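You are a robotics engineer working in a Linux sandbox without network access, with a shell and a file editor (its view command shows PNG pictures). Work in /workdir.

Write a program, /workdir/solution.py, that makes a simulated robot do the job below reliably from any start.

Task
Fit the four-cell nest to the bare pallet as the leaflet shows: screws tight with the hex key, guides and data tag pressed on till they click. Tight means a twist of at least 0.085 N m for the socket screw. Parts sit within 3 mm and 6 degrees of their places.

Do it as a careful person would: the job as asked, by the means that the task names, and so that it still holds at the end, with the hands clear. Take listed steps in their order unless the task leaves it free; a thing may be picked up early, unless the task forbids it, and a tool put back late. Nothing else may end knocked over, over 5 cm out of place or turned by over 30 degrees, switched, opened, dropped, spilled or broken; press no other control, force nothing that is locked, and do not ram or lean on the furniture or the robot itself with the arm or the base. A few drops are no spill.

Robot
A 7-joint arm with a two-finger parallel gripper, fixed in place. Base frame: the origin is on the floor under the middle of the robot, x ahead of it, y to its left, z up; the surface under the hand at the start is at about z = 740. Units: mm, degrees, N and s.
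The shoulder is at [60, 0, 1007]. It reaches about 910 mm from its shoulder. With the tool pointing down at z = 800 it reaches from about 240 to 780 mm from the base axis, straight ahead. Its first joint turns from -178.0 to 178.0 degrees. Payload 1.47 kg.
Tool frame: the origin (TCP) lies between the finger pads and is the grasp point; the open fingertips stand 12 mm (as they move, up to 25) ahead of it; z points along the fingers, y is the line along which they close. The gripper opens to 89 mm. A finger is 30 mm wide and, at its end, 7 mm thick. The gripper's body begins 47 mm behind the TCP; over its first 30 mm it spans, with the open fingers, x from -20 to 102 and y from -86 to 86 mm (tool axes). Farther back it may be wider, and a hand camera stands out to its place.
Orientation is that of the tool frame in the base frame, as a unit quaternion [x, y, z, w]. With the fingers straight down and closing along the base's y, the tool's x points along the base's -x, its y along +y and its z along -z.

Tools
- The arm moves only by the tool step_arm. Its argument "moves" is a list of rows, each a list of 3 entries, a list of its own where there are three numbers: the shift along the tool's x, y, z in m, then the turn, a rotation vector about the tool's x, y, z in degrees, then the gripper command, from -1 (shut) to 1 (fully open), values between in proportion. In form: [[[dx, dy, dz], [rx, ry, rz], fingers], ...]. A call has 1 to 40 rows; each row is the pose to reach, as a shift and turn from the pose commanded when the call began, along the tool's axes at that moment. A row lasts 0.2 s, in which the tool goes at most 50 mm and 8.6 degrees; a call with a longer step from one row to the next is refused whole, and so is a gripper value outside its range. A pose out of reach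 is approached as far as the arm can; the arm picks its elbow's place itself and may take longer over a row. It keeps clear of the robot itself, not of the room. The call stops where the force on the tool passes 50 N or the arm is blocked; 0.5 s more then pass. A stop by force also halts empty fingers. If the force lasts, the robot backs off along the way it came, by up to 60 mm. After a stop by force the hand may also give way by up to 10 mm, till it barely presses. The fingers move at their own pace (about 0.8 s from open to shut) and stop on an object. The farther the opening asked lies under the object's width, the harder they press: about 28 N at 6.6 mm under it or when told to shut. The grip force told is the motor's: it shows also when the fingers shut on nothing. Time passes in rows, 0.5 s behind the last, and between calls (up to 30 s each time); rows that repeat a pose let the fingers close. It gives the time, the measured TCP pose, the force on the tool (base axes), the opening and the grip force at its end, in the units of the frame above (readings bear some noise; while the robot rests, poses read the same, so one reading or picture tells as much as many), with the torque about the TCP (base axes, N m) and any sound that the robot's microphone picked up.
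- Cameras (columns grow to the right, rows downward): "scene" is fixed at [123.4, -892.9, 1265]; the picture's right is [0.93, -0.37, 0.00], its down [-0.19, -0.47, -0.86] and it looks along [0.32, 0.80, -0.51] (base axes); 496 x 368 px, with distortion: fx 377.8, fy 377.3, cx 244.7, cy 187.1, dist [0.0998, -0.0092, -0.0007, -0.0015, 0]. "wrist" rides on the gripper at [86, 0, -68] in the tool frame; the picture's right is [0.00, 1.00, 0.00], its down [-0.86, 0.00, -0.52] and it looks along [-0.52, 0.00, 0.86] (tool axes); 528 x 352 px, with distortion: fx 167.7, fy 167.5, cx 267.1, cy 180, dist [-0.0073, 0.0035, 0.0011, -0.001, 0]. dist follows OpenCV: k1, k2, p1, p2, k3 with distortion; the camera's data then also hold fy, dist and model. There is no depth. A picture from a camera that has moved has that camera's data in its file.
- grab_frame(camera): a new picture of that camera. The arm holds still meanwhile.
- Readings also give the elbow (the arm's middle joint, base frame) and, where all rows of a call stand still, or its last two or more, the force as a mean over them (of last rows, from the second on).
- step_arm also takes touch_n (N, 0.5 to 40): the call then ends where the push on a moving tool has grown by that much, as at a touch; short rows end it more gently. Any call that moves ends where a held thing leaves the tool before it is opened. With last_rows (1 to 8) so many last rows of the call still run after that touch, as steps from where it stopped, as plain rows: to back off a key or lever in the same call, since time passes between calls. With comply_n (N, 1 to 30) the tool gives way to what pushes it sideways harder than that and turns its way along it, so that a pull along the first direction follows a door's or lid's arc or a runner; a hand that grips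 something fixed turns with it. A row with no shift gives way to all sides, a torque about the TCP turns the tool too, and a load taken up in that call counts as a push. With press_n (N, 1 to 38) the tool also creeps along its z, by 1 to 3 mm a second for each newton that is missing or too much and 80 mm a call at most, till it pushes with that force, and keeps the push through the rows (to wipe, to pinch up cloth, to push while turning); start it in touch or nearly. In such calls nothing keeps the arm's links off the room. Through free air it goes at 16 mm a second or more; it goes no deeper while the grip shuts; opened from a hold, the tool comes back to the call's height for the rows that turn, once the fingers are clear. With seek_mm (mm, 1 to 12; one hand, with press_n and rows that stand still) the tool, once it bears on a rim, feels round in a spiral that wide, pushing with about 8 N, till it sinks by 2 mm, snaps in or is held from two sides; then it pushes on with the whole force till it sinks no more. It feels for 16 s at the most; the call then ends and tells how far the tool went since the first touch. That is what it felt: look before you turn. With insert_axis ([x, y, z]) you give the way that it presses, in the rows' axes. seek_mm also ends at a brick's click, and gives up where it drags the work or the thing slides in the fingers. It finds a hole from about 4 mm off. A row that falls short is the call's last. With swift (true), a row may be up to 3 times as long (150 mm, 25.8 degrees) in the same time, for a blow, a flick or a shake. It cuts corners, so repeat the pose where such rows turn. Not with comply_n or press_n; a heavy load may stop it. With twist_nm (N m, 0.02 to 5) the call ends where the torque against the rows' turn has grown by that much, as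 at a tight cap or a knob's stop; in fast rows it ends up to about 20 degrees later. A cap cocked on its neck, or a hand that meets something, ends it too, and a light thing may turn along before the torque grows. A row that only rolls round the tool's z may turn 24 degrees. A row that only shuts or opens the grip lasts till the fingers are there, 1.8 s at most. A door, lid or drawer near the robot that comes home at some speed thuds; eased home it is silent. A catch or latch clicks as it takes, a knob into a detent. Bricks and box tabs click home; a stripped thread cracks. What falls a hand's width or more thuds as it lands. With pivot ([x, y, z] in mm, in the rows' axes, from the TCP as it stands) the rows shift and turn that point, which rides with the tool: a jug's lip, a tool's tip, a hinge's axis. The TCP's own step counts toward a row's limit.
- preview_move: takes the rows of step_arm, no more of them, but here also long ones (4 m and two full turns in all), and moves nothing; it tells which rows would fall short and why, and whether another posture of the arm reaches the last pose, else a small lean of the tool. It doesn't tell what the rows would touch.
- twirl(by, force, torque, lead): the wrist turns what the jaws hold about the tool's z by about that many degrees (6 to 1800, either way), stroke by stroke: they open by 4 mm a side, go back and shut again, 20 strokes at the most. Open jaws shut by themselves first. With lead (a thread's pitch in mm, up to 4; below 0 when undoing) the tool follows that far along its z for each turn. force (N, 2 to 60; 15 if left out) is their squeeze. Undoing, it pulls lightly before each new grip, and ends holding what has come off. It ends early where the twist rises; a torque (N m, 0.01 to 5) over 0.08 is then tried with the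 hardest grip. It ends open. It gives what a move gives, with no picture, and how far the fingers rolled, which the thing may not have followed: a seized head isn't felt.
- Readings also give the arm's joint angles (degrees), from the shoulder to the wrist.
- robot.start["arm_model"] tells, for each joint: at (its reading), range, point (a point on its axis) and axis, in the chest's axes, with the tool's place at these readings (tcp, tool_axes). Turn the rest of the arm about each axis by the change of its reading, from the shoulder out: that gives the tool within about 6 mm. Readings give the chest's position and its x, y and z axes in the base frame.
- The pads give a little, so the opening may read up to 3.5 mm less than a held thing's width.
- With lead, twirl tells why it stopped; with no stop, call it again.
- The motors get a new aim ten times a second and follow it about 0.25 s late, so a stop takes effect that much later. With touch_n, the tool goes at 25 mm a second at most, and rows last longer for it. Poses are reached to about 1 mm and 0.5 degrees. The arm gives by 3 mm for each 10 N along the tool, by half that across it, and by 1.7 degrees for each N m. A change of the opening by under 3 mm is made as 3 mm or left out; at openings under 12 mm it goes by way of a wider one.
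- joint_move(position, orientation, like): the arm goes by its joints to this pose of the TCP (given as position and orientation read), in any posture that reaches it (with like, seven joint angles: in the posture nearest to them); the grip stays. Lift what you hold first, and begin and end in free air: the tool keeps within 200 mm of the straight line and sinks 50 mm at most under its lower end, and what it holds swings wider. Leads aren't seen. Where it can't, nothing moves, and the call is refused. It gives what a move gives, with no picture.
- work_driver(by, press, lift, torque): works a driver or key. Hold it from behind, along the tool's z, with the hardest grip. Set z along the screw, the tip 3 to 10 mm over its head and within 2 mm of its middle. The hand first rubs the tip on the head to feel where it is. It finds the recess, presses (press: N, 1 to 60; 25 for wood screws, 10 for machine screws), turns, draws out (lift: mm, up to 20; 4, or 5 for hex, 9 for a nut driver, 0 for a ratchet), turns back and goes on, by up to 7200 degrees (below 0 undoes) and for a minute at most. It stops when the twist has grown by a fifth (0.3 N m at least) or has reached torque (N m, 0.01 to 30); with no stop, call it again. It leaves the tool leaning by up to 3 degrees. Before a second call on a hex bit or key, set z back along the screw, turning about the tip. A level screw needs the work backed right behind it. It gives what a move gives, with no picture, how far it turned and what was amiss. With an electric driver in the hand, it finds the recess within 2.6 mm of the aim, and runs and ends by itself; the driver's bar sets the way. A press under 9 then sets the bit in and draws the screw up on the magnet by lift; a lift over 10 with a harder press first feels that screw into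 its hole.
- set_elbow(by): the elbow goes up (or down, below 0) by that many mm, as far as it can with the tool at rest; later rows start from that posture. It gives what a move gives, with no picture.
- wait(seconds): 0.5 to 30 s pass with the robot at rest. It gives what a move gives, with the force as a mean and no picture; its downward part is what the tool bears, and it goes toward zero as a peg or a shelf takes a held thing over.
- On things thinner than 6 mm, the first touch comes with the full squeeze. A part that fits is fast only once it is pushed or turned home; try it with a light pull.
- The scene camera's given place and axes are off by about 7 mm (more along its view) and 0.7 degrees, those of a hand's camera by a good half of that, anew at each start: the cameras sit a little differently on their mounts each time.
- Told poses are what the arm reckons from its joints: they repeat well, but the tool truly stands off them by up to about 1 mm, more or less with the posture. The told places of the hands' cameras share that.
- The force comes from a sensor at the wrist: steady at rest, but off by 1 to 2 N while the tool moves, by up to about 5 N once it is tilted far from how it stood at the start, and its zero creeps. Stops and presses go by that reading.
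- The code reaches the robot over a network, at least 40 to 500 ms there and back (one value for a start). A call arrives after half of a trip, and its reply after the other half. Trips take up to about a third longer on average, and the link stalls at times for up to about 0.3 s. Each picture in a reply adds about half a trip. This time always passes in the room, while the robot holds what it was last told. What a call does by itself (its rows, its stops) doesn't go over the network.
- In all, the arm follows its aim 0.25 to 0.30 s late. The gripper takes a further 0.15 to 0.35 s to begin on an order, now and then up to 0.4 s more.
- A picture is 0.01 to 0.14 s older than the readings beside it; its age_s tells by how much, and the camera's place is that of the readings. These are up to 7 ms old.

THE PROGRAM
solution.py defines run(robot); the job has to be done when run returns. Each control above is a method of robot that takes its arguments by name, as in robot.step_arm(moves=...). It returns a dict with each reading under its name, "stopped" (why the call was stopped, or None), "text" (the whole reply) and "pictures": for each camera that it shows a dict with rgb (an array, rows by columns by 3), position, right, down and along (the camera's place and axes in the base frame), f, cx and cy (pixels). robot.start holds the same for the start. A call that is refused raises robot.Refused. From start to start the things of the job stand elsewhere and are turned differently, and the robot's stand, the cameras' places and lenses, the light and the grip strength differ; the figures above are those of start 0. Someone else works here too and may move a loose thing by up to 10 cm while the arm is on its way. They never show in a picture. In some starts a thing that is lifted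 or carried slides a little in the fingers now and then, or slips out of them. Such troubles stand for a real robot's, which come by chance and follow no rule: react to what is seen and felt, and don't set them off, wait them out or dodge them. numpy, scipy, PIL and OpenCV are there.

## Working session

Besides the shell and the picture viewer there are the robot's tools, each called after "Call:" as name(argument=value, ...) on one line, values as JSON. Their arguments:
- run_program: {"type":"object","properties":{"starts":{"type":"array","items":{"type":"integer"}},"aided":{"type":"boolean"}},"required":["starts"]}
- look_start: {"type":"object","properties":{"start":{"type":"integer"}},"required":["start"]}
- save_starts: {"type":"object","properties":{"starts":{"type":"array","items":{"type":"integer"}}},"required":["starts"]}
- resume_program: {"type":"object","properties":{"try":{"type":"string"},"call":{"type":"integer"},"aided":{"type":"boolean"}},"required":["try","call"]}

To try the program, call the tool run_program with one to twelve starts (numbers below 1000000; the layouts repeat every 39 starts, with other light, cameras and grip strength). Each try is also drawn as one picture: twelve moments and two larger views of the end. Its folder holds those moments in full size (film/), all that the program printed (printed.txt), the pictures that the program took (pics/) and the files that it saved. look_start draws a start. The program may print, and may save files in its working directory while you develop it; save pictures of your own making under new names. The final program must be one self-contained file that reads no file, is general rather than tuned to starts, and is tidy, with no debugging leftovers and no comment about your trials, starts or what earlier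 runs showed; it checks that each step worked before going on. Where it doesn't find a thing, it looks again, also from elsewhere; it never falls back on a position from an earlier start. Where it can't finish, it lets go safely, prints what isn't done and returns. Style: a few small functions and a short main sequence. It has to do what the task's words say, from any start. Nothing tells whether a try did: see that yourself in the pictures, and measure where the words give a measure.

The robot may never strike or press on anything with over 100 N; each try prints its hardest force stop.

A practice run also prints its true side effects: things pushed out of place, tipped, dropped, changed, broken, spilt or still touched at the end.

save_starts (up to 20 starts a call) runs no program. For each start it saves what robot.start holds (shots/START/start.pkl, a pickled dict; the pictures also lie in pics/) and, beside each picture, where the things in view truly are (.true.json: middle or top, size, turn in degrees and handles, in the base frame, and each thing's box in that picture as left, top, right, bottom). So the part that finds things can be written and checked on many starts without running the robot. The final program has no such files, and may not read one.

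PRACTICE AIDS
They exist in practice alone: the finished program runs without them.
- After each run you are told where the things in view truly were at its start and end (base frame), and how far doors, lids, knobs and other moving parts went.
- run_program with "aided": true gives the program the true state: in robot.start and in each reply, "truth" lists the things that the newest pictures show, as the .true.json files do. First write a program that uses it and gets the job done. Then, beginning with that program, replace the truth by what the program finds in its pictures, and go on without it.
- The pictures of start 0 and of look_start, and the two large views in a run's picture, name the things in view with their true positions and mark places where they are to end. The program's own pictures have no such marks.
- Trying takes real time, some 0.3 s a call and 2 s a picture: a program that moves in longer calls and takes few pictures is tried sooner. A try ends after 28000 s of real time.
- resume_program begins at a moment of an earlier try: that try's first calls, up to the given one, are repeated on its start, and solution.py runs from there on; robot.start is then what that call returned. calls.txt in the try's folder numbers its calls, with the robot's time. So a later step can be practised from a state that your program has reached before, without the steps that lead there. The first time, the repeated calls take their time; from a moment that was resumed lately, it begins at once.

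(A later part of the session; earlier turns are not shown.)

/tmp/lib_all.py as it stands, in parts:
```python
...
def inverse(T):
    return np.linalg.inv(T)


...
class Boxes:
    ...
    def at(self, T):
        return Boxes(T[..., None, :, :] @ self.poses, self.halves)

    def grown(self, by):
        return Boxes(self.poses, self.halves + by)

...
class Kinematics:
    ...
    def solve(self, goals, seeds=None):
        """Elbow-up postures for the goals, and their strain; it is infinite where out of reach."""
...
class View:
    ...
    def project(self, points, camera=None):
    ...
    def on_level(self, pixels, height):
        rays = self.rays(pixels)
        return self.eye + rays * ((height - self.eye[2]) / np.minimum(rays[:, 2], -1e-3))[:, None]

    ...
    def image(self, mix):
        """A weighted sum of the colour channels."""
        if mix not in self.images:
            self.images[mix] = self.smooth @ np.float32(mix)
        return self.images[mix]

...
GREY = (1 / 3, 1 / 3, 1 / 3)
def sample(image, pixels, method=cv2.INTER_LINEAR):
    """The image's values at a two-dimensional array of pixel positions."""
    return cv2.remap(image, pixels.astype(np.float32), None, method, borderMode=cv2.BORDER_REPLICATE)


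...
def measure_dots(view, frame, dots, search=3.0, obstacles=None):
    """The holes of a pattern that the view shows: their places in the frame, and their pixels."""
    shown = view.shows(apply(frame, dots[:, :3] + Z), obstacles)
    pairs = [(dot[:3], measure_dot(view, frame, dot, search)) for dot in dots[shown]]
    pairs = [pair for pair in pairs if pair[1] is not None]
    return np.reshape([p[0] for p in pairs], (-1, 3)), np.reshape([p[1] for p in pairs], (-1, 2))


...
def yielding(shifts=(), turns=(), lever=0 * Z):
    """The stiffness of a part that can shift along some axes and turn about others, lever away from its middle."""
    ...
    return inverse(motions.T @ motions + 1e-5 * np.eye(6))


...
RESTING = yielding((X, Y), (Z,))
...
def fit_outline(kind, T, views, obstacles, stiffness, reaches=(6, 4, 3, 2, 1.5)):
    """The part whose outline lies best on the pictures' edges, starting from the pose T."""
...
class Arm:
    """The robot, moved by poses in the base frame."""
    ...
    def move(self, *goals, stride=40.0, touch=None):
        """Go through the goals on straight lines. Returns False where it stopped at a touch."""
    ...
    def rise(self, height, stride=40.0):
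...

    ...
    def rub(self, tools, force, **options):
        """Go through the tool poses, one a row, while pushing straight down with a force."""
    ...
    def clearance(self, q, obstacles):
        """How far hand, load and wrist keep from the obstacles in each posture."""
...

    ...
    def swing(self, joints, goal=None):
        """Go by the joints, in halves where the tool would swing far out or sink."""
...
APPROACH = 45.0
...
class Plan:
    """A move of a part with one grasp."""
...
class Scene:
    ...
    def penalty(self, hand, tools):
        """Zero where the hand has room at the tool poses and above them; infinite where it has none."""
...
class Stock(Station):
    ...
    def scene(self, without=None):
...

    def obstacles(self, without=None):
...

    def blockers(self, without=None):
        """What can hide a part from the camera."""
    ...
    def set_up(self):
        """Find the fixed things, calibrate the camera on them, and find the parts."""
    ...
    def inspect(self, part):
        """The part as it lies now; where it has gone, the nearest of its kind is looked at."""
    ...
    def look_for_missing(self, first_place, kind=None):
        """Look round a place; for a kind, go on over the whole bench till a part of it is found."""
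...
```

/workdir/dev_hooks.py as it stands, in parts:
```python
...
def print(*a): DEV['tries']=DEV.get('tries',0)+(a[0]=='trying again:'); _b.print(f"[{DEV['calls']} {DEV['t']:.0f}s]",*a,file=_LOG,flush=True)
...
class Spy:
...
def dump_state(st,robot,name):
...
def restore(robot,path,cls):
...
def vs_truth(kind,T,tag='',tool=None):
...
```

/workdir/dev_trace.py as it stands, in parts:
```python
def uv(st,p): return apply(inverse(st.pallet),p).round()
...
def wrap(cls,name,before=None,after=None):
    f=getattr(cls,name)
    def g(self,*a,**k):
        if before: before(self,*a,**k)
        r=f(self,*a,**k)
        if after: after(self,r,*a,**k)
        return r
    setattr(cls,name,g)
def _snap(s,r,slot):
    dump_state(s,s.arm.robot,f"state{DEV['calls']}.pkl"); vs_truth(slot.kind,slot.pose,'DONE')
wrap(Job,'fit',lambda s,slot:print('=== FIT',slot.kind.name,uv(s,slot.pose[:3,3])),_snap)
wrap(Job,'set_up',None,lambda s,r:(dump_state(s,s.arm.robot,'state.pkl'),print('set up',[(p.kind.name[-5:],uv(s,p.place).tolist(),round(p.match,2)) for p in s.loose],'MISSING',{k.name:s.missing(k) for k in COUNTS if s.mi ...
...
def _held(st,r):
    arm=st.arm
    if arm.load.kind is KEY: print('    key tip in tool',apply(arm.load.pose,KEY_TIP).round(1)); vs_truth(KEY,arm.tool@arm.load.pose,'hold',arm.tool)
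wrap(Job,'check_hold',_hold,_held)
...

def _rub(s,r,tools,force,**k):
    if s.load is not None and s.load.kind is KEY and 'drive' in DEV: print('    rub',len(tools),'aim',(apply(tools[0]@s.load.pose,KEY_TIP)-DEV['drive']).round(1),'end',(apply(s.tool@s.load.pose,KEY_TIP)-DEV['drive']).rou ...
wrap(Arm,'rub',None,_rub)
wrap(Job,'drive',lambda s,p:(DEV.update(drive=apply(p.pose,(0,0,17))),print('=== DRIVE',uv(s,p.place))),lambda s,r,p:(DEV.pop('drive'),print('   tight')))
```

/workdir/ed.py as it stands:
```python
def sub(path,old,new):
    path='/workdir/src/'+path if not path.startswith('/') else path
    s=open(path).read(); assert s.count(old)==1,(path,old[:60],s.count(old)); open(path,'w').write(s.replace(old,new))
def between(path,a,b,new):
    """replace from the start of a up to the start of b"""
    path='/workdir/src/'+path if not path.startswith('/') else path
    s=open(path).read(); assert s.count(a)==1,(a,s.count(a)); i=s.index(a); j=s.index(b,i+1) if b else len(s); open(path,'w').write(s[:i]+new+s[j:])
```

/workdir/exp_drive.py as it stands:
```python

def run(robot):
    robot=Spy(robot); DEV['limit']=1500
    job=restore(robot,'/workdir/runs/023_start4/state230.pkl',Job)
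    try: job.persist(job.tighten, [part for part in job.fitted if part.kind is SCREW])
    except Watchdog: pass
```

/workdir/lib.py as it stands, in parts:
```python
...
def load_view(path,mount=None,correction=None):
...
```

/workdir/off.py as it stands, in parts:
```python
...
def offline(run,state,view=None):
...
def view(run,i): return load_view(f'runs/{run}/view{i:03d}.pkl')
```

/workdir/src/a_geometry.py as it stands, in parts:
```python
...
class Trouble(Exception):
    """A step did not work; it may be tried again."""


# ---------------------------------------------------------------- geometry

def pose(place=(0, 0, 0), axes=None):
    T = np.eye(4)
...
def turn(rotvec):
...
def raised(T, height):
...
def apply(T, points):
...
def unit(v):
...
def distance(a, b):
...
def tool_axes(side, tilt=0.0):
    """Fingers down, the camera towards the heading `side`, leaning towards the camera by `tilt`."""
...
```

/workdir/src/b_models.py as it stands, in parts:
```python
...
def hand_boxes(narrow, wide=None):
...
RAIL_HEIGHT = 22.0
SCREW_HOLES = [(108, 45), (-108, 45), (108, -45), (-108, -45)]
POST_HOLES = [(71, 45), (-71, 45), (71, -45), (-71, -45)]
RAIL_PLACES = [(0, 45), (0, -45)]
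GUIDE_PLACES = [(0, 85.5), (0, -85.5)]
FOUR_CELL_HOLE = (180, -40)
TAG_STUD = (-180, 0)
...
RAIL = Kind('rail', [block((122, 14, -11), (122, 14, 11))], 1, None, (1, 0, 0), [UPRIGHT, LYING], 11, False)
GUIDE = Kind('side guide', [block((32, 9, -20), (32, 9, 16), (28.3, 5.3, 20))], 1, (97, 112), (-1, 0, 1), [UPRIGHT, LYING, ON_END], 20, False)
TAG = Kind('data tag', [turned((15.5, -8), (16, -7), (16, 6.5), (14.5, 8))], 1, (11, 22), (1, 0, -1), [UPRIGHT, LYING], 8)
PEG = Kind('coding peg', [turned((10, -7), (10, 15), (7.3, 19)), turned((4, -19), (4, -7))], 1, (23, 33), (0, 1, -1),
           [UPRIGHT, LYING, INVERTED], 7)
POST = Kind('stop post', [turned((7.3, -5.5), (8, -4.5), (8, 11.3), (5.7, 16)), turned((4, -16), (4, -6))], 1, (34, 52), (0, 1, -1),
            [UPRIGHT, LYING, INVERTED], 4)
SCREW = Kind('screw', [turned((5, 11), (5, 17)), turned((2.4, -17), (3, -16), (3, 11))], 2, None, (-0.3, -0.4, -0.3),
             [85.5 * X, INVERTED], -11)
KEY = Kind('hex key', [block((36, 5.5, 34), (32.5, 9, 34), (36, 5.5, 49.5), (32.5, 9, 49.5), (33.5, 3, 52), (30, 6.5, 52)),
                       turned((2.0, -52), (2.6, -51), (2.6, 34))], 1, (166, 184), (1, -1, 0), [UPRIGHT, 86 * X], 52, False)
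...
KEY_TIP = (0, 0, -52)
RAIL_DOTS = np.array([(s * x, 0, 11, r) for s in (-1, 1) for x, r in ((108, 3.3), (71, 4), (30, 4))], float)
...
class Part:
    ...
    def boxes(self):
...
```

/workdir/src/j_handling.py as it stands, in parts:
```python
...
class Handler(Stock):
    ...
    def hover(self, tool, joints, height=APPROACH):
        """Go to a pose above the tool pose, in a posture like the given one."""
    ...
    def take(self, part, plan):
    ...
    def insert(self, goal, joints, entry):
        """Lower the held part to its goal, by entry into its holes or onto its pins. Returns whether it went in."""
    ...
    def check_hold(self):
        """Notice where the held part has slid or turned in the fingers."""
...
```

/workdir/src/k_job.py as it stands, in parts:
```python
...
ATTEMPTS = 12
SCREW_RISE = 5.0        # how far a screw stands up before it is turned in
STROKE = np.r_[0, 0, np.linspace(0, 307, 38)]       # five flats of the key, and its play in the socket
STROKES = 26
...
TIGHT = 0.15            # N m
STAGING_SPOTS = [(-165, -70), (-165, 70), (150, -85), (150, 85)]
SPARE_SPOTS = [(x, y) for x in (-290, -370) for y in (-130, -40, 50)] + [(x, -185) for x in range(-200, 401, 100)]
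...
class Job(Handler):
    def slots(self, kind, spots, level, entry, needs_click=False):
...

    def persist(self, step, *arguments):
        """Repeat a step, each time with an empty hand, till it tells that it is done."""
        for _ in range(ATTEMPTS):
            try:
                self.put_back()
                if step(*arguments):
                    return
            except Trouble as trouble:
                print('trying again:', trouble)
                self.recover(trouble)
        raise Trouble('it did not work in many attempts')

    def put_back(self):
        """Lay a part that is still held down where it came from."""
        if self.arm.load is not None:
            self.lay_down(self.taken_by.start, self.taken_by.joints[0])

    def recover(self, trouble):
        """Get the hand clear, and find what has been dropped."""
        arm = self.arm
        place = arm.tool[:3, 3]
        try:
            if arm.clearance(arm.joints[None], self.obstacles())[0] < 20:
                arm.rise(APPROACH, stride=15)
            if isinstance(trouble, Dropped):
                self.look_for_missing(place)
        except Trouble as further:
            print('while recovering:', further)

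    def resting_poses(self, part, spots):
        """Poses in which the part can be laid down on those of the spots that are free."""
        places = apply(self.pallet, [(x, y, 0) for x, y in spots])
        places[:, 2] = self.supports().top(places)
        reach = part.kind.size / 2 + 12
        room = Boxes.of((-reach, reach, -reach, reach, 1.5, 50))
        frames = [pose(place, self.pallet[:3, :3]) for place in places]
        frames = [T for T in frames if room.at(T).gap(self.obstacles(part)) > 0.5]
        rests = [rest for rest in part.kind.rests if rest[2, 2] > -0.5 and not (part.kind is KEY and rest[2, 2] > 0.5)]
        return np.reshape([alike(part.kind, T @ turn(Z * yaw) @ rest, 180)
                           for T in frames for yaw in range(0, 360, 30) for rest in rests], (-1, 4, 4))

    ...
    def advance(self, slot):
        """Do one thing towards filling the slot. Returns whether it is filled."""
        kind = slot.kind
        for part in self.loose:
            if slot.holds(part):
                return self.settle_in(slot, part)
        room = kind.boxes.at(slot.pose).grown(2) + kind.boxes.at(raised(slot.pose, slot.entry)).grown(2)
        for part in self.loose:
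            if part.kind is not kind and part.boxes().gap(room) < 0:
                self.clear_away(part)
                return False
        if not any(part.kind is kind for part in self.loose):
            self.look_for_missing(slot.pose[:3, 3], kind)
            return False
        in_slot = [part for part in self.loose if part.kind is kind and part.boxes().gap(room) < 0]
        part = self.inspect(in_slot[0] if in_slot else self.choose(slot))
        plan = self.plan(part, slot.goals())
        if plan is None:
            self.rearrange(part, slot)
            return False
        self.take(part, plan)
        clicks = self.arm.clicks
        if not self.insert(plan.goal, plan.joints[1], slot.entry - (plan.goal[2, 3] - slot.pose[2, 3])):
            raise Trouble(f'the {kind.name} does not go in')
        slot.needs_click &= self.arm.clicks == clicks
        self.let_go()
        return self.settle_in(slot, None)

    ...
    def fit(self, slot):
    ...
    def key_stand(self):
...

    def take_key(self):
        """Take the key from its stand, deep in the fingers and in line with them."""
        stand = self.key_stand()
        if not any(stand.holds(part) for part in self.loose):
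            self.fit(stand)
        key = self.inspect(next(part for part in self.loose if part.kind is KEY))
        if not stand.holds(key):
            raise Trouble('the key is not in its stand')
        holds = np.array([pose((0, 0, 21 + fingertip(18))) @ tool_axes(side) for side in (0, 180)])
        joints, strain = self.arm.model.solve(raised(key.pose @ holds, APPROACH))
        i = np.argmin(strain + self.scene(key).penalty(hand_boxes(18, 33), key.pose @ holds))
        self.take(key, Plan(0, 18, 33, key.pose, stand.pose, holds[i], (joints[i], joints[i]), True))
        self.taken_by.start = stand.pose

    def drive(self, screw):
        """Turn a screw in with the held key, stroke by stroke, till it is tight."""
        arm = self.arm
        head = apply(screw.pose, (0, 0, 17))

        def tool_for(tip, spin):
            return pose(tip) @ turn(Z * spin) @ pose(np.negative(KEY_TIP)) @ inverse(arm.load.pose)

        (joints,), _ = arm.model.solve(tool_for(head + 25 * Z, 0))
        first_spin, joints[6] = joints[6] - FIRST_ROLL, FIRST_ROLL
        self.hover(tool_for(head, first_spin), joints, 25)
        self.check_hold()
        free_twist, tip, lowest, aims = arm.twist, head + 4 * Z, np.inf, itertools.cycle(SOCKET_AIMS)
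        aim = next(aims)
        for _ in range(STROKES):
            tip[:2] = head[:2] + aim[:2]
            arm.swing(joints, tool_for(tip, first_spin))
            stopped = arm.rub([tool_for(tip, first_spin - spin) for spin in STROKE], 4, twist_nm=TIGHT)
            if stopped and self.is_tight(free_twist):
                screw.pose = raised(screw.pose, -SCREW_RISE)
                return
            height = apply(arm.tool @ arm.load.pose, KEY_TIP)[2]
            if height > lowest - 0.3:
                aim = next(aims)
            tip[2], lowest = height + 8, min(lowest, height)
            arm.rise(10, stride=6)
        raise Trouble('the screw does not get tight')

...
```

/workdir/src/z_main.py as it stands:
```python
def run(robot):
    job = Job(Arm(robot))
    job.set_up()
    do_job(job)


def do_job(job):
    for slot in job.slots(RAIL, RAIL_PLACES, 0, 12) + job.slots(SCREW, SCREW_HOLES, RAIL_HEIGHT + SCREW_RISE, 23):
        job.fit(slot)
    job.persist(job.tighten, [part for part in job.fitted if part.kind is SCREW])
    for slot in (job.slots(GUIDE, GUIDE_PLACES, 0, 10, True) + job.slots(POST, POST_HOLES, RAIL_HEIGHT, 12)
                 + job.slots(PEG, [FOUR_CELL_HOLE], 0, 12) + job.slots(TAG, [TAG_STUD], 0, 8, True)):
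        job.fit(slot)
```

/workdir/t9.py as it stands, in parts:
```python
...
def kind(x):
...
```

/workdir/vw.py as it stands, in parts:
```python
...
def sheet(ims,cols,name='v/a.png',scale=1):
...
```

```bash
cd /workdir && cat > /tmp/e1.py <<'EOF'
from ed import *
between('k_job.py',"    def take_key(self):",None,'''    def take_key(self):
        """Take the key from its stand, deep in the fingers and in line with them."""
        stand = self.key_stand()
        if not any(stand.holds(part) for part in self.loose):
            self.fit(stand)
        key = self.inspect(next(part for part in self.loose if part.kind is KEY))
        if not stand.holds(key):
            raise Trouble('the key is not in its stand')
        holds = np.array([pose((0, 0, KEY_TIP[2] + KEY_REACH)) @ tool_axes(side) for side in (0, 180)])
        joints, strain = self.arm.model.solve(raised(key.pose @ holds, APPROACH))
        i = np.argmin(strain + self.scene(key).penalty(hand_boxes(18, 33), key.pose @ holds))
        self.take(key, Plan(0, 18, 33, key.pose, stand.pose, holds[i], (joints[i], joints[i]), True))
        self.taken_by.start = stand.pose

    def key_slide(self):
        """How far the key has slid out of the fingers; it has to be taken anew if that is much, or if it is askew."""
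        self.check_hold()
        aside, _, slide = apply(self.arm.load.pose, KEY_TIP) - KEY_REACH * Z
        if abs(aside) > 2.5 or not -6 < slide < 9:
            raise Trouble('the key has shifted in the fingers')
        return slide

    def stroke(self, start):
        """Press the key on and roll it. The arm gives outwards under the press, so it is drawn in by as much."""
        inwards = unit((self.arm.model.shoulder - start[:3, 3]) * [1, 1, 0]) * 0.22 * KEY_PRESS
        tools = [pose(share * inwards) @ start for share in (0, 0, 0.3, 0.7, 1)]
        tools += [tools[-1] @ turn(Z * roll) for roll in np.linspace(0, STROKE, 14)[1:]]
        return self.arm.rub(tools, KEY_PRESS, twist_nm=TIGHT)

    def is_tight(self, free_twist):
        """Turn the key on slowly and read the twist, then ease it."""
        arm = self.arm
        for _ in range(4):
            arm.rub([arm.aim @ turn(Z * roll) for roll in (3, 6, 7, 7)], KEY_PRESS)
            twist = arm.twist - free_twist
            if twist > TIGHT:
                break
        for _ in range(8):
            if arm.twist - free_twist > 0.03:
                arm.move(arm.aim @ turn(-Z * 4))
        return twist > TIGHT

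    def tighten(self, screw):
        """Turn a screw in with the key, stroke by stroke, till it is tight."""
        arm = self.arm
        if arm.load is None:
            self.take_key()
        over = pose(apply(screw.pose, (0, 0, 17)) + KEY_REACH * Z) @ tool_axes(0)
        (joints,), _ = arm.model.solve(raised(over, 30))
        over, joints[6] = over @ turn(Z * (FIRST_ROLL - joints[6])), FIRST_ROLL
        self.hover(over, joints, 30)
        free_twist, aims, lowest = arm.twist, itertools.cycle(SOCKET_AIMS), np.inf
        aim = next(aims)
        for count in range(STROKES):
            slide = self.key_slide()
            start = pose(aim + Z * (slide + 3 - min(count, 6) * 0.3)) @ over
            arm.swing(joints, start)
            tight = self.stroke(start) and self.is_tight(free_twist)
            height = arm.tool[2, 3] - over[2, 3] - slide
            arm.rise(max(9, 5 - height), stride=6)
            if tight:
                screw.pose = raised(screw.pose, -SCREW_RISE)
                return True
            if count >= 5 and height > lowest - 0.3:
                aim = next(aims)
            lowest = min(lowest, height) if count >= 4 else np.inf
        raise Trouble('the screw does not get tight')


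''')
between('k_job.py',"STROKE = ","STAGING_SPOTS",'''KEY_REACH = 98.0        # from the TCP to the tip of the held key
KEY_PRESS = 6.0         # N
TIGHT = 0.15            # N m
FIRST_ROLL = -160.0     # the wrist's angle at the start of a stroke
STROKE = 307.0          # five flats of the key, and its play in the socket
STROKES = 28
SOCKET_AIMS = [apply(turn(Z * side), (reach, 0, 0)) for reach, sides in
               ((0, [0, 0]), (1.2, [0, 120, 240, 60, 180, 300]), (0, [0]), (2.2, range(30, 360, 45))) for side in sides]
''')
between('k_job.py',"    def persist(self","    def put_back(",'''    def persist(self, step, *arguments):
        """Repeat a step till it tells that it is done."""
        for _ in range(ATTEMPTS):
            try:
                if step(*arguments):
                    return
            except Trouble as trouble:
                print('trying again:', trouble)
                self.recover(trouble)
        raise Stuck('many attempts have failed')

''')
between('k_job.py',"    def recover(self","    def resting_poses(",'''    def recover(self, trouble):
        """Get the hand clear and empty, and find what has been dropped."""
        arm = self.arm
        for _ in range(2):
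            try:
                place = arm.tool[:3, 3]
                if arm.clearance(arm.joints[None], self.obstacles())[0] < 20:
                    arm.rise(APPROACH, stride=15)
                if isinstance(trouble, Dropped):
                    self.look_for_missing(place)
                return self.put_back()
            except Trouble as further:
                print('while recovering:', further)
                trouble = further

''')
sub('k_job.py',"""        kind = slot.kind
        for part in self.loose:
            if slot.holds(part):""","""        kind = slot.kind
        self.put_back()
        for part in self.loose:
            if slot.holds(part):""")
sub('a_geometry.py','''    """A step did not work; it may be tried again."""
''','''    """A step did not work; it may be tried again."""


class Stuck(Exception):
    """A step cannot be done."""
''')
open('src/z_main.py','w').write('''def steps(job):
    """The leaflet's steps in their order: what each is called, the job's method for it and what that works on."""
    rails = job.slots(RAIL, RAIL_PLACES, 0, 12)
    screws = job.slots(SCREW, SCREW_HOLES, RAIL_HEIGHT + SCREW_RISE, 23)
    rest = (job.slots(GUIDE, GUIDE_PLACES, 0, 10, needs_click=True) + job.slots(POST, POST_HOLES, RAIL_HEIGHT, 12)
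            + job.slots(PEG, [FOUR_CELL_HOLE], 0, 12) + job.slots(TAG, [TAG_STUD], 0, 8, needs_click=True))
    return ([(f'fit a {slot.kind.name}', job.advance, slot) for slot in rails + screws]
            + [('tighten a screw', job.tighten, slot) for slot in screws]
            + [('put the key back', job.advance, job.key_stand())]
            + [(f'fit a {slot.kind.name}', job.advance, slot) for slot in rest])


def run(robot):
    job = Job(Arm(robot))
    job.set_up()
    for _, step, slot in steps(job):
        job.persist(step, slot)
''')
sub('k_job.py','''    def tighten(self, screw):
        """Turn a screw in''','''    def tighten(self, slot):
        """Turn the screw of a slot in''')
sub('k_job.py',"over = pose(apply(screw.pose, (0, 0, 17))","over = pose(apply(slot.pose, (0, 0, 17))")
sub('k_job.py',"""                screw.pose = raised(screw.pose, -SCREW_RISE)
""","""                screw = min(self.fitted, key=lambda part: distance(part.place, slot.pose[:3, 3]))
                screw.pose = raised(slot.pose, -SCREW_RISE)
""")
s=open('dev_trace.py').read()
s=s[:s.index('def _rub(')]
s=s.replace('''def _snap(s,r,slot):
    dump_state(s,s.arm.robot,f"state{DEV['calls']}.pkl"); vs_truth(slot.kind,slot.pose,'DONE')
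wrap(Job,'fit',lambda s,slot:print('=== FIT',slot.kind.name,uv(s,slot.pose[:3,3])),_snap)''','''def _snap(s,r,step,slot=None):
    if slot is None: return
    DEV.pop('drive',None); dump_state(s,s.arm.robot,f"state{DEV['calls']}.pkl"); vs_truth(slot.kind,slot.pose,'DONE')
wrap(Job,'persist',lambda s,step,slot=None:print('===',step.__name__,*(() if slot is None else (slot.kind.name,uv(s,slot.pose[:3,3])))),_snap)''')
s=s.replace("    setattr(cls,name,g)","    g.__name__=name; setattr(cls,name,g)")
s=s.replace('''    if arm.load.kind is KEY: print('    key tip in tool',apply(arm.load.pose,KEY_TIP).round(1)); vs_truth(KEY,arm.tool@arm.load.pose,'hold',arm.tool)''','''    if arm.load.kind is KEY and ('drive' not in DEV or distance(apply(arm.load.pose,KEY_TIP),apply(DEV['load0'],KEY_TIP))>1): print('    key tip in tool',apply(arm.load.pose,KEY_TIP).round(1)); vs_truth(KEY,arm.tool@arm.load.pose,'hold',arm.tool)''')
s+='''def _rub(s,r,tools,force,**k):
    if s.load is not None and s.load.kind is KEY and 'drive' in DEV: print('    rub',len(tools),'aim',(apply(tools[0]@s.load.pose,KEY_TIP)-DEV['drive']).round(1),'end',(apply(s.tool@s.load.pose,KEY_TIP)-DEV['drive']).round(1),s.force,s.twist,bool(r))
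wrap(Arm,'rub',None,_rub)
wrap(Job,'tighten',lambda s,p:DEV.update(drive=apply(p.pose,(0,0,17))))
wrap(Job,'is_tight',None,lambda s,r,f:print('    is_tight',r,'eased to',s.arm.twist,'free',f))
'''
open('dev_trace.py','w').write(s)
open('exp_drive.py','w').write('''
def run(robot):
    robot=Spy(robot); DEV['limit']=1200
    job=restore(robot,'/workdir/runs/023_start4/state230.pkl',Job)
    try:
        for _, step, slot in steps(job)[6:11]: job.persist(step, slot)
    except Watchdog: pass
''')
EOF
python3 /tmp/e1.py; ./build.sh dev_trace.py exp_drive.py
```

```text
1975 solution.py
```

Call:
resume_program(try="023_start4", call=230, aided=true)

```text
start 4: the program ran to its end; ended at 1203 s after 350 calls; force stops 0; side effects: pa key is still touched; picture: runs/028_start4/film.png
truly, at the start (base frame, mm): nest rail middle [106.0, 660.0, 751.0], turned 46.0 degrees; stop post middle [396.0, 172.0, 756.0], turned 43.0 degrees; stop post middle [389.0, 212.0, 756.0], turned -145.0 degrees; nest rail middle [37.0, 747.0, 751.0], turned 27.0 degrees; stop post middle [432.0, 114.0, 756.0], turned -80.0 degrees; stop post middle [470.0, 87.0, 756.0], turned 43.0 degrees; coding peg middle [711.0, 198.0, 759.0], turned 126.0 degrees; side guide middle [142.0, 460.0, 749.0], turned 0.0 degrees; socket screw middle [455.0, 140.0, 744.0], turned -138.0 degrees; socket screw middle [459.0, 240.0, 746.0], turned 59.0 degrees; side guide middle [299.0, 273.0, 749.0], turned 71.0 degrees; socket screw middle [551.0, 192.0, 748.0], turned 43.0 degrees; socket screw middle [754.0, 379.0, 744.0], turned -67.0 degrees; data tag middle [52.0, 501.0, 748.0], turned 146.0 degrees; bare pallet middle [344.0, 493.0, 761.0], turned -45.0 degrees
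truly, at the end (base frame, mm): nest rail middle [376.0, 525.0, 781.0], turned -45.0 degrees; stop post middle [396.0, 172.0, 756.0], turned 43.0 degrees; stop post middle [389.0, 212.0, 756.0], turned -145.0 degrees; nest rail middle [312.0, 461.0, 781.0], turned -45.0 degrees; stop post middle [432.0, 114.0, 756.0], turned -80.0 degrees; stop post middle [470.0, 87.0, 756.0], turned 43.0 degrees; coding peg middle [711.0, 198.0, 759.0], turned 126.0 degrees; side guide middle [142.0, 460.0, 749.0], turned 0.0 degrees; socket screw middle [300.0, 601.0, 781.0], turned -7.0 degrees; socket screw middle [389.0, 385.0, 781.0], turned 94.0 degrees; side guide middle [299.0, 273.0, 749.0], turned 71.0 degrees; socket screw middle [236.0, 537.0, 781.0], turned 55.0 degrees; socket screw middle [453.0, 448.0, 781.0], turned 43.0 degrees; data tag middle [52.0, 501.0, 748.0], turned 146.0 degrees; hex key middle [237.0, 536.0, 850.0], turned -75.0 degrees; bare pallet middle [344.0, 493.0, 761.0], turned -45.0 degrees
```

```bash
cd /workdir; cat runs/028_start4/log.txt | cut -c1-200 | head -120
```

```text
[230 403s] === tighten screw [108.  45.  16.]
[234 408s]     near 0 [-0.5 -0.1 -0. ] m0.78
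[234 408s] take hex key [390.  30.  26.] m0.78 cost 0.0 w 18 33 tilts -1 0 to [390.  30.  26.] view 2
[238 415s]     near 2 [ 0.5 -0.3  0. ] m0.82
[240 419s]     felt None
[242 422s]    width 18.0
[247 432s]     rub 18 aim [0. 0. 3.] end [-0.2  0.6 -2.5] [0.6 0.1 4. ] 0.01 False
[251 445s]     rub 18 aim [0.  0.  2.7] end [ 0.2  0.3 -1.8] [ 0.4 -0.3  4.8] 0.0 False
[255 457s]     rub 18 aim [0.  0.  2.4] end [-0.3  0.4 -1.9] [ 0.  -1.2  5.9] 0.0 False
[259 470s]     rub 18 aim [0.  0.  2.1] end [ 0.   0.4 -2.5] [ 0.1 -0.6  5.9] 0.01 False
[261 471s]     key tip in tool [ 3.9  0.  97.9]
[261 471s]     hold hex key true-est [-0.1  -0.27  0.77] tilt 3 2.6 yaw -98.0 -98.4 ('in tool', array([ 0.3,  0.1, -0.8]))
[261 471s] trying again: the key has shifted in the fingers
[262 472s] PUT BACK
[267 481s]     felt -1.1
[268 482s]     rub 3 aim [ 189.3 -209.5  -24.1] end [ 189.4 -209.6  -24.2] [-0.9 -1.7  4.7] 0.0 False
[268 482s]     pressed (5, 0.6) {} [ 0.3  0.  -0.1] [-0.9 -1.7  4.7]
[270 485s]     felt None
[270 485s]     way in True
[270 488s]     MOVED hex key [641.0, 238.0, 827.0] 45.0 -> [641.0, 238.0, 796.0] 45.0 0
[272 490s]     rub 5 aim [ 188.  -210.7  -60. ] end [ 188.  -210.5  -60.1] [-2.1 -2.   7.7] 0.0 False
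[272 490s]     pressed (8,) {} [ 0.4  0.3 -0.1] [-2.1 -2.   7.7]
[281 503s]     near 9 [-0.4 -0.3 -0. ] m0.67
[281 503s] take hex key [390.  30.  26.] m0.67 cost 0.0 w 18 33 tilts -1 0 to [390.  30.  26.] view 11
[286 510s]     near 11 [ 0.4 -0.2  0. ] m0.82
[288 514s]     felt None
[290 516s]    width 18.0
[295 527s]     rub 18 aim [0. 0. 3.] end [-0.5 -0.1 -3.7] [ 0.2 -1.   4.1] 0.01 False
[299 539s]     rub 18 aim [0.  0.  2.7] end [ 0.2  1.8 -4.5] [0.6 0.4 5.5] 0.01 False
[303 552s]     rub 18 aim [0.  0.  2.4] end [ 0.  -0.1 -3.2] [ 0.  -2.3  5.5] 0.02 False
[307 564s]     rub 18 aim [0.  0.  2.1] end [-0.1  0.6 -4.3] [ 0.  -0.4  5.2] 0.03 False
[311 577s]     rub 18 aim [0.  0.  1.8] end [-0.3  0.  -4.6] [ 0.2 -1.7  5.9] 0.01 False
[313 578s]     key tip in tool [ 2.7  0.  98.1]
[313 578s]     hold hex key true-est [-0.56 -0.86  0.17] tilt 2 2.0 yaw -98.0 -98.4 ('in tool', array([ 0.9,  0.4, -0.2]))
[313 578s] trying again: the key has shifted in the fingers
[314 580s] PUT BACK
[319 588s]     felt None
[319 591s]     MOVED hex key [642.0, 239.0, 829.0] 45.0 -> [642.0, 239.0, 796.0] 45.0 0
[321 593s]     rub 5 aim [ 188.8 -209.9  -60. ] end [ 188.6 -210.   -60. ] [-2.8 -3.   8.1] 0.0 False
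[321 593s]     pressed (8,) {} [ 0.2  0.  -0.1] [-2.8 -3.   8.1]
[330 606s]     near 19 [ 0.3  0.2 -0. ] m0.69
[330 606s] take hex key [390.  31.  26.] m0.69 cost 0.0 w 18 33 tilts 1 0 to [390.  30.  26.] view 21
[335 612s]     near 21 [-0.3 -0.4  0. ] m0.80
[337 616s]     felt None
[339 619s]    width 18.0
[342 624s]     key tip in tool [ 2.   0.  98.4]
[342 624s]     hold hex key true-est [ 0.95  0.73 -1.04] tilt 1 1.4 yaw -151.0 -151.0 ('in tool', array([-1.2,  0.2,  1. ]))
[344 630s]     rub 18 aim [-1.8 -1.   3. ] end [-0.5 -0.4 -5.2] [1.1 0.2 4.5] 0.01 False
[348 642s]     rub 18 aim [-1.8 -1.   2.7] end [-0.2 -0.3 -5.6] [ 0.  -0.7  7.2] 0.02 False
[352 655s]     rub 18 aim [-1.8 -1.   2.4] end [-0.4 -0.1 -8.5] [ 1.4 -0.2  5.1] 0.01 False
[356 668s]     rub 18 aim [-1.8 -1.   2.1] end [-0.4 -0.3 -6.3] [1.  0.5 5.5] 0.01 False
[360 680s]      step_arm {'press_n': 6.0} [452.2, 448.0, 892.9] F [0.9, -1.4, 1.1] w 18.0 ['stopped in row 18: the torque grew by the amount asked']
[360 680s]     rub 18 aim [-1.8 -1.   1.8] end [-0.1 -0.6 -8.5] [ 0.9 -1.4  1.1] 0.02 True
[361 682s]     rub 4 aim [-0.2 -0.6 -8.5] end [-0.3 -0.4 -8.6] [-0.6 -2.1  6. ] 0.03 False
[362 683s]     rub 4 aim [ -0.4  -0.6 -10.4] end [-0.4 -0.4 -8.7] [-0.7 -2.7  5.6] 0.24 False
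[363 684s]     is_tight True eased to 0.01 free 0.0
[364 685s]     DONE screw true-est [ 0.04  0.28 -5.34] tilt 0 0.0 yaw 43.0 -45.0 
[364 685s] === tighten screw [-108.   45.   16.]
[369 698s]     rub 18 aim [-1.4 -1.5  3. ] end [-0.4 -0.5 -1.7] [0.2 0.2 4.9] 0.01 False
[373 711s]     rub 18 aim [-1.4 -1.5  2.7] end [ 0.2 -1.8 -1.5] [ 0.2 -1.9  5.7] 0.01 False
[375 712s]     key tip in tool [ 7.  0. 97.]
[375 712s]     hold hex key true-est [-0.13  0.63 -0.35] tilt 4 4.7 yaw -79.0 -78.9 ('in tool', array([-0.6,  0. ,  0.3]))
[375 712s] trying again: the key has shifted in the fingers
[376 714s] PUT BACK
[381 722s]     felt None
[381 725s]     MOVED hex key [641.0, 238.0, 828.0] 45.0 -> [641.0, 238.0, 796.0] 45.0 0
[383 727s]     rub 5 aim [ 341.4 -362.7  -60. ] end [ 341.7 -362.2  -59.2] [-1.8 -2.4  8.3] -0.01 False
[383 727s]     pressed (8,) {} [0.5 0.2 0. ] [-1.8 -2.4  8.3]
[392 740s]     near 31 [ 1.2  1.1 -0. ] m0.71
[392 740s] take hex key [390.  32.  26.] m0.71 cost 0.0 w 18 33 tilts 3 0 to [390.  30.  26.] view 33
[397 746s]     near 33 [-0.4 -0.4  0. ] m0.81
[399 751s]     felt None
[401 753s]    width 18.0
[406 764s]     rub 18 aim [0. 0. 3.] end [-0.4  1.2 -5.1] [0.2 1.  5.2] 0.01 False
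[408 765s]     key tip in tool [ 2.6  0.  98.5]
[408 765s]     hold hex key true-est [-0.05  1.82 -0.16] tilt 0 1.9 yaw -79.0 -78.8 ('in tool', array([-1.8, -0.3,  0.2]))
[408 765s] trying again: the key has shifted in the fingers
[409 767s] PUT BACK
[414 775s]     felt 0.0
[415 776s]     rub 3 aim [ 342.2 -362.8  -23. ] end [ 342.3 -362.7  -23. ] [-0.1 -1.7  4.4] 0.0 False
[415 776s]     pressed (5, 0.6) {} [0.1 0.1 0. ] [-0.1 -1.7  4.4]
[417 778s]     felt 0.0
[418 780s]     rub 3 aim [ 340.7 -363.   -23. ] end [ 340.8 -362.9  -23.1] [-0.1 -1.7  4.1] 0.0 False
[418 780s]     pressed (5, 0.6) {} [ 0.1  0.1 -0.1] [-0.1 -1.7  4.1]
[420 783s]     felt -0.1
[421 784s]     rub 3 aim [ 343.2 -362.5  -23.1] end [ 343.2 -362.5  -23.2] [-1.  -1.9  5.6] 0.0 False
[421 784s]     pressed (5, 0.6) {} [ 0.2  0.1 -0.1] [-1.  -1.9  5.6]
[423 786s]     felt 0.1
[424 788s]     rub 3 aim [ 342.5 -363.5  -22.9] end [ 342.8 -363.6  -23. ] [-0.3 -1.5  4.3] 0.0 False
[424 788s]     pressed (5, 0.6) {} [ 0.2  0.1 -0.1] [-0.3 -1.5  4.3]
[426 790s]     felt -0.0
[427 791s]     rub 3 aim [ 341.6 -361.7  -23. ] end [ 341.8 -361.7  -23. ] [-0.2 -1.6  4.1] -0.01 False
[427 791s]     pressed (5, 0.6) {} [0.2 0.  0. ] [-0.2 -1.6  4.1]
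[429 794s]     felt 0.0
[430 796s]     rub 3 aim [ 342.4 -365.   -23. ] end [ 342.4 -364.9  -23. ] [ 0.1 -1.6  4.1] 0.01 False
[430 796s]     pressed (5, 0.6) {} [-0.2  0.   0. ] [ 0.1 -1.6  4.1]
[432 799s]     felt None
[432 799s]     way in True
[432 802s]     MOVED hex key [642.0, 239.0, 827.0] 45.0 -> [642.0, 239.0, 796.0] 45.0 1
[434 804s]     rub 5 aim [ 342.2 -360.8  -59. ] end [ 342.6 -360.6  -59.1] [-0.8 -2.2  8.2] 0.0 False
[434 804s]     pressed (8,) {} [ 0.4  0.2 -0.1] [-0.8 -2.2  8.2]
[443 817s]     near 37 [-1.2 -0.7 -0. ] m0.68
[443 817s] take hex key [390.  29.  26.] m0.68 cost 0.0 w 18 33 tilts -2 0 to [390.  30.  26.] view 39
[448 825s]     near 39 [ 0.1 -0.2 -0. ] m0.82
[450 830s]     felt None
[452 832s]    width 18.0
[457 842s]     rub 18 aim [0. 0. 3.] end [ 0.   0.1 -6.8] [-0.1 -0.8  5.1] 0.02 False
[459 844s]     key tip in tool [-2.   0.  98.4]
[459 844s]     hold hex key true-est [ 0.38 -1.06  0.66] tilt 1 1.2 yaw -79.0 -78.9 ('in tool', array([ 1.1, -0.2, -0.7]))
[461 855s]     rub 18 aim [1.4 1.5 2.7] end [-0.8  2.4 -4.1] [-0.4 -1.8  6.4] 0.01 False
[463 856s]     key tip in tool [ 2.4  0.  97.7]
[463 856s]     hold hex key true-est [-0.24 -1.55  1.27] tilt 2 1.5 yaw -79.0 -78.7 ('in tool', array([ 1.5,  0.5, -1.3]))
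[465 868s]     rub 18 aim [-1.6 -1.8  2.4] end [ 0.1 -2.  -4.2] [1.2 0.1 4.5] 0.01 False
[469 880s]     rub 18 aim [-1.6 -1.8  2.1] end [ 0.6 -1.9 -5.3] [-0.5 -0.6  4.5] 0.0 False
[473 893s]     rub 18 aim [-1.6 -1.8  1.8] end [ 0.6 -2.1 -6. ] [ 0.3 -0.7  4.5] -0.01 False
[477 906s]     rub 18 aim [-1.6 -1.8  1.5] end [ 1.3 -2.6 -6.2] [ 0.7 -0.5  6.2] 0.0 False
[481 918s]     rub 18 aim [-1.6 -1.8  1.2] end [ 1.1 -3.1 -6.2] [ 0.3 -1.   6. ] 0.0 False
[485 931s]     rub 18 aim [-0.4 -1.8  1.2] end [ 1.8 -2.4 -6.1] [ 0.4 -0.6  5.4] 0.02 False
[489 943s]     rub 18 aim [-2.2 -0.7  1.2] end [ 0.6 -1.5 -6.3] [ 0.8 -1.2  5.3] 0.01 False
[493 955s]      step_arm {'press_n': 6.0} [298.9, 598.5, 891.3] F [0.4, -0.7, 1.5] w 17.7 ['stopped in row 14: the torque grew by the amount asked']
```

```bash
cd /workdir && cat > /tmp/t.py <<'EOF'
import sys; sys.path.insert(0,'/workdir')
from off import *
ims=[]
for i in (3,4,5,6,7, 22,23,24,25,26, 27,28,29,40,41):
    v=view('028_start4',i)
    c=v.project(apply(v.tool,(0,0,80))); k=5
    M=np.array([[k,0,120-k*c[0]],[0,k,190-k*c[1]]])
    im=cv2.warpAffine(v.rgb,M,(240,330),flags=cv2.INTER_CUBIC)
    p=M@[*v.project(apply(v.tool,(0,0,98))),1]
    cv2.line(im,(int(p[0])-40,int(p[1])),(int(p[0])-20,int(p[1])),(0,255,0))
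    t=[t for t in v.truth if t['name']=='hex key']
    cv2.putText(im,f"{i} c{v.call} t{t[0]['tilt'] if t else ''}",(3,14),0,.5,(255,255,0),1)
    ims.append(im)
sheet(ims,5)
EOF
python3 /tmp/t.py
```

```text
(no output)
```

View /workdir/v/a.png

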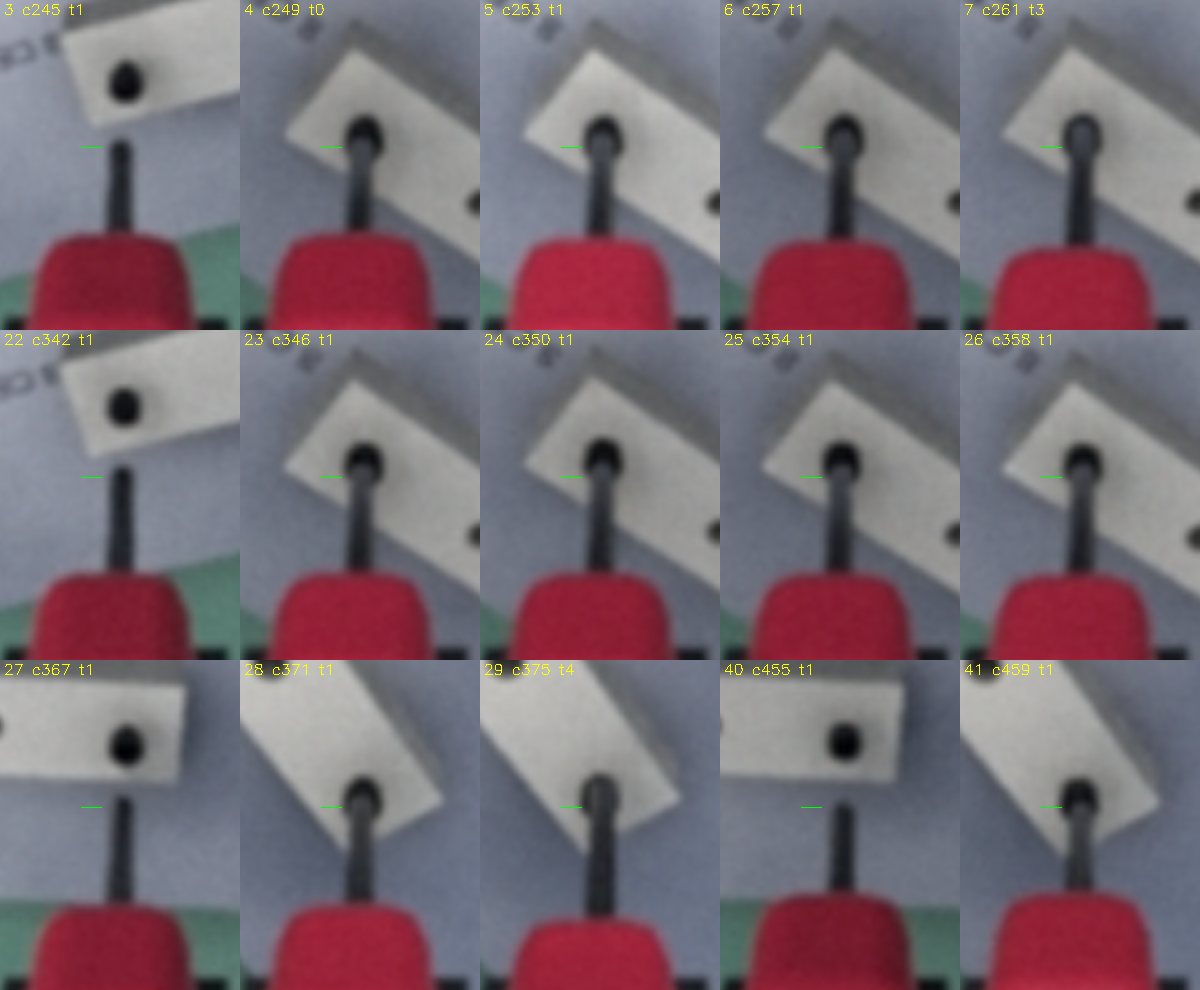

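```bash
cd /workdir && cat > /tmp/t.py <<'EOF'
import sys; sys.path.insert(0,'/workdir')
from off import *
st=offline('023_start4','state230')
nom=inverse(pose((0,0,-52+98))@tool_axes(0))
def tip_pixel(v,T):
    # dark bar end
    along=np.arange(-62,-30,0.25); side=np.arange(-7,7.01,0.25)
    a,s=np.meshgrid(along,side,indexing='ij')
    patch=sample(v.image(GREY),v.project(apply(T,np.stack([0*a,s,a],-1))),cv2.INTER_CUBIC)
    ground=np.maximum(patch[:,:4].mean(1),patch[:,-4:].mean(1))[:,None]
    ground=(patch[:,:4].mean(1)[:,None]*(7-side)+patch[:,-4:].mean(1)[:,None]*(7+side))/14
    dark=np.clip(1-patch/ground,0,1)
    w=dark[:,np.abs(side)<5].sum(1)
    full=np.median(w[(along>-45)])
    i=np.flatnonzero(w<full/2).max(); end=along[i]+0.25*(full/2-w[i])/(w[i+1]-w[i])
    rows=dark[i+6:i+30]**2; y=(rows*side).sum()/rows.sum()
    return end,y
for run in ('024_start4','026_start4','027_start4','028_start4'):
  for p in sorted(glob.glob(f'runs/{run}/view*.pkl')):
    v=load_view(p)
    if v.opening>20: continue
    tip=apply(v.tool@nom,KEY_TIP); sc=min([p for p in st.fitted if p.kind is SCREW],key=lambda s:distance(s.place,tip)); head=apply(sc.pose,(0,0,17))
    if distance(tip[:2],head[:2])>8 or tip[2]-head[2]<18: continue
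    v.hand=v.hand.grown(-1.5)
    T,(x,y,z,_)=v.tool@nom,v.tool[:3].T
    ip=yielding([z],[y],apply(v.tool,12*Z)-T[:3,3])
    f=fit_outline(KEY,T,[v],st.blockers(),ip)
    ip2=yielding([z,x,y],[y,x],apply(v.tool,12*Z)-T[:3,3])
    f2=fit_outline(KEY,T,[v],st.blockers(),ip2)
    end,ty=tip_pixel(v,T)
    h=fit_outline(SCREW,sc.pose,[v],st.blockers(sc)+KEY.boxes.at(T),RESTING,(3,2,1.5))
    offs=[]
    for r in [p for p in st.fitted if p.kind is RAIL]:
        dots=RAIL_DOTS[np.abs(RAIL_DOTS[:,0])<100]
        pts,px=measure_dots(v,r.pose,dots,3.0,KEY.boxes.at(T).grown(2))
        if len(pts):
            W=apply(r.pose,pts); o=v.on_level(px,W[0,2])-W; offs+=list(zip(distance(W,head),o))
    offs.sort(key=lambda a:a[0])
    print(run[:3],p[-7:-4],'fit',apply(inverse(v.tool)@f.pose,KEY_TIP).round(1),'free',apply(inverse(v.tool)@f2.pose,KEY_TIP).round(1),'end %.1f y %.1f'%(end+52,ty),'| tcp',(tip-head).round(1),'head',(h.place-sc.place)[:2].round(1),'%.2f'%h.match,'holes',*[o[:2].round(1) for d,o in offs[:3]])
EOF
python3 /tmp/t.py
```

```text
024 003 fit [-1.6  0.  99.3] free [-0.2 -0.2 98.8] end -3.1 y 0.3 | tcp [-0.1 -0.5 22. ] head [-0.2 -0.2] 0.75 holes [0.2 0.1] [0.1 0.2] [0.  0.6]
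026 003 fit [-0.3  0.  98.6] free [-0.2 -0.2 98.6] end -2.7 y 0.1 | tcp [ 0.2 -0.9 24.4] head [ 0.  -0.2] 0.77 holes [ 0.2 -0.2] [0.1 0.1] [0.1 0.5]
026 004 fit [ 0.   0.  95.7] free [-1.9  0.4 96.3] end 2.4 y -0.5 | tcp [ 0.3 -1.2 25.3] head [-0.2 -0.3] 0.76 holes [-0.   0.2] [-0.1 -0. ] [-0.   0.4]
026 005 fit [ 2.8  0.  94. ] free [ 1.6 -0.1 94.6] end -1.9 y 0.1 | tcp [ 0.6 -0.2 22.7] head [-0.2 -0.2] 0.73 holes [0.1 0.2] [0.1 0.4] [-0.1 -0.1]
026 006 fit [ 2.   0.  94.5] free [ 2.1  0.3 94.5] end -2.7 y -0.2 | tcp [ 2.4  1.8 21.3] head [-0.1 -0.1] 0.75 holes [0.1 0.2] [0.1 0.4] [0.1 0.1]
027 003 fit [-0.9  0.  99.1] free [-0.1 -0.1 98.7] end -3.6 y 0.2 | tcp [ 0.3 -0.8 22. ] head [-0.1 -0.5] 0.76 holes [ 0.1 -0.2] [ 0.1 -0. ] [0.1 0.3]
027 006 fit [ 0.5  0.  98.6] free [ 1.   0.5 98.2] end -4.0 y -0.6 | tcp [ 0.7 -0.5 22.6] head [ 0.2 -0.3] 0.77 holes [0.5 0.1] [0.4 0.1] [0.3 0.4]
027 008 fit [ 0.   0.  98.5] free [ 0.6 -0.1 98.4] end -4.4 y 0.2 | tcp [ 0.4 -0.2 22.1] head [-0.3  0.1] 0.75 holes [-0.   0.5] [-0.1  0.6] [-0.3  0.2]
027 016 fit [  5.  -0. 118.] free [  1.8  -1.  119. ] end 17.3 y 0.1 | tcp [ 0.4 -0.9 22. ] head [ 0.3 -0.1] 0.70 holes [0.  0.2] [0.1 0.4] [0.1 0.2]
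028 003 fit [-0.8  0.  98.9] free [-0.3 -0.2 98.8] end -3.5 y 0.2 | tcp [ 0.7 -0.7 30.4] head [-0.3 -0.4] 0.73 holes [-0.  -0.2] [-0.2  0.1] [0.  0.3]
028 012 fit [-1.5  0.  98.9] free [-1.1 -0.2 99. ] end -2.4 y 0.1 | tcp [ 0.4 -0.2 29.8] head [-0.3 -0.5] 0.72 holes [ 0.4 -0. ] [0.3 0.2] [0.3 0.4]
028 022 fit [ 2.1  0.  98.5] free [ 0.   0.1 99.3] end -5.3 y -0.2 | tcp [ 0.4 -0.2 30.3] head [-2.2 -1.4] 0.65 holes [-0.2 -0.2] [-0.1 -0.2] [0.1 0.5]
028 027 fit [ 2.3  0.  98.2] free [ 0.5  0.2 99. ] end -5.1 y -0.4 | tcp [ 0.2 -0.5 30.2] head [-0.3 -0. ] 0.74 holes [-0.1  0.5] [-0.   0.4] [-0.1  0.8]
028 034 fit [ 1.5  0.  98.7] free [-0.1  0.3 99.3] end -4.4 y -0.4 | tcp [ 0.2 -0.5 30. ] head [-0.6 -0.5] 0.72 holes [-0.2  0.3] [-0.1  0.1] [-0.2  0.5]
028 040 fit [-1.6  0.  98.6] free [-0.8  0.4 98.5] end -1.6 y -0.6 | tcp [ 0.4 -0.2 29.8] head [-0.9 -1.3] 0.68 holes [-0.1  0.1] [0. 0.] [-0.   0.4]
028 050 fit [ 1.4  0.  97.5] free [ 2.  -0.  97.2] end -5.9 y 0.1 | tcp [ 0.9 -0.  30. ] head [-0.3 -0. ] 0.74 holes [0.1 0.3] [-0.   0.5] [-0.  -0.1]
028 059 fit [ 0.9  0.  97.1] free [ 1.4 -0.  96.8] end -5.1 y -0.1 | tcp [ 0.3 -0.1 30.1] head [-0.2  0.1] 0.74 holes [0.1 0.8] [0.1 0.5] [0.3 0.3]
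```

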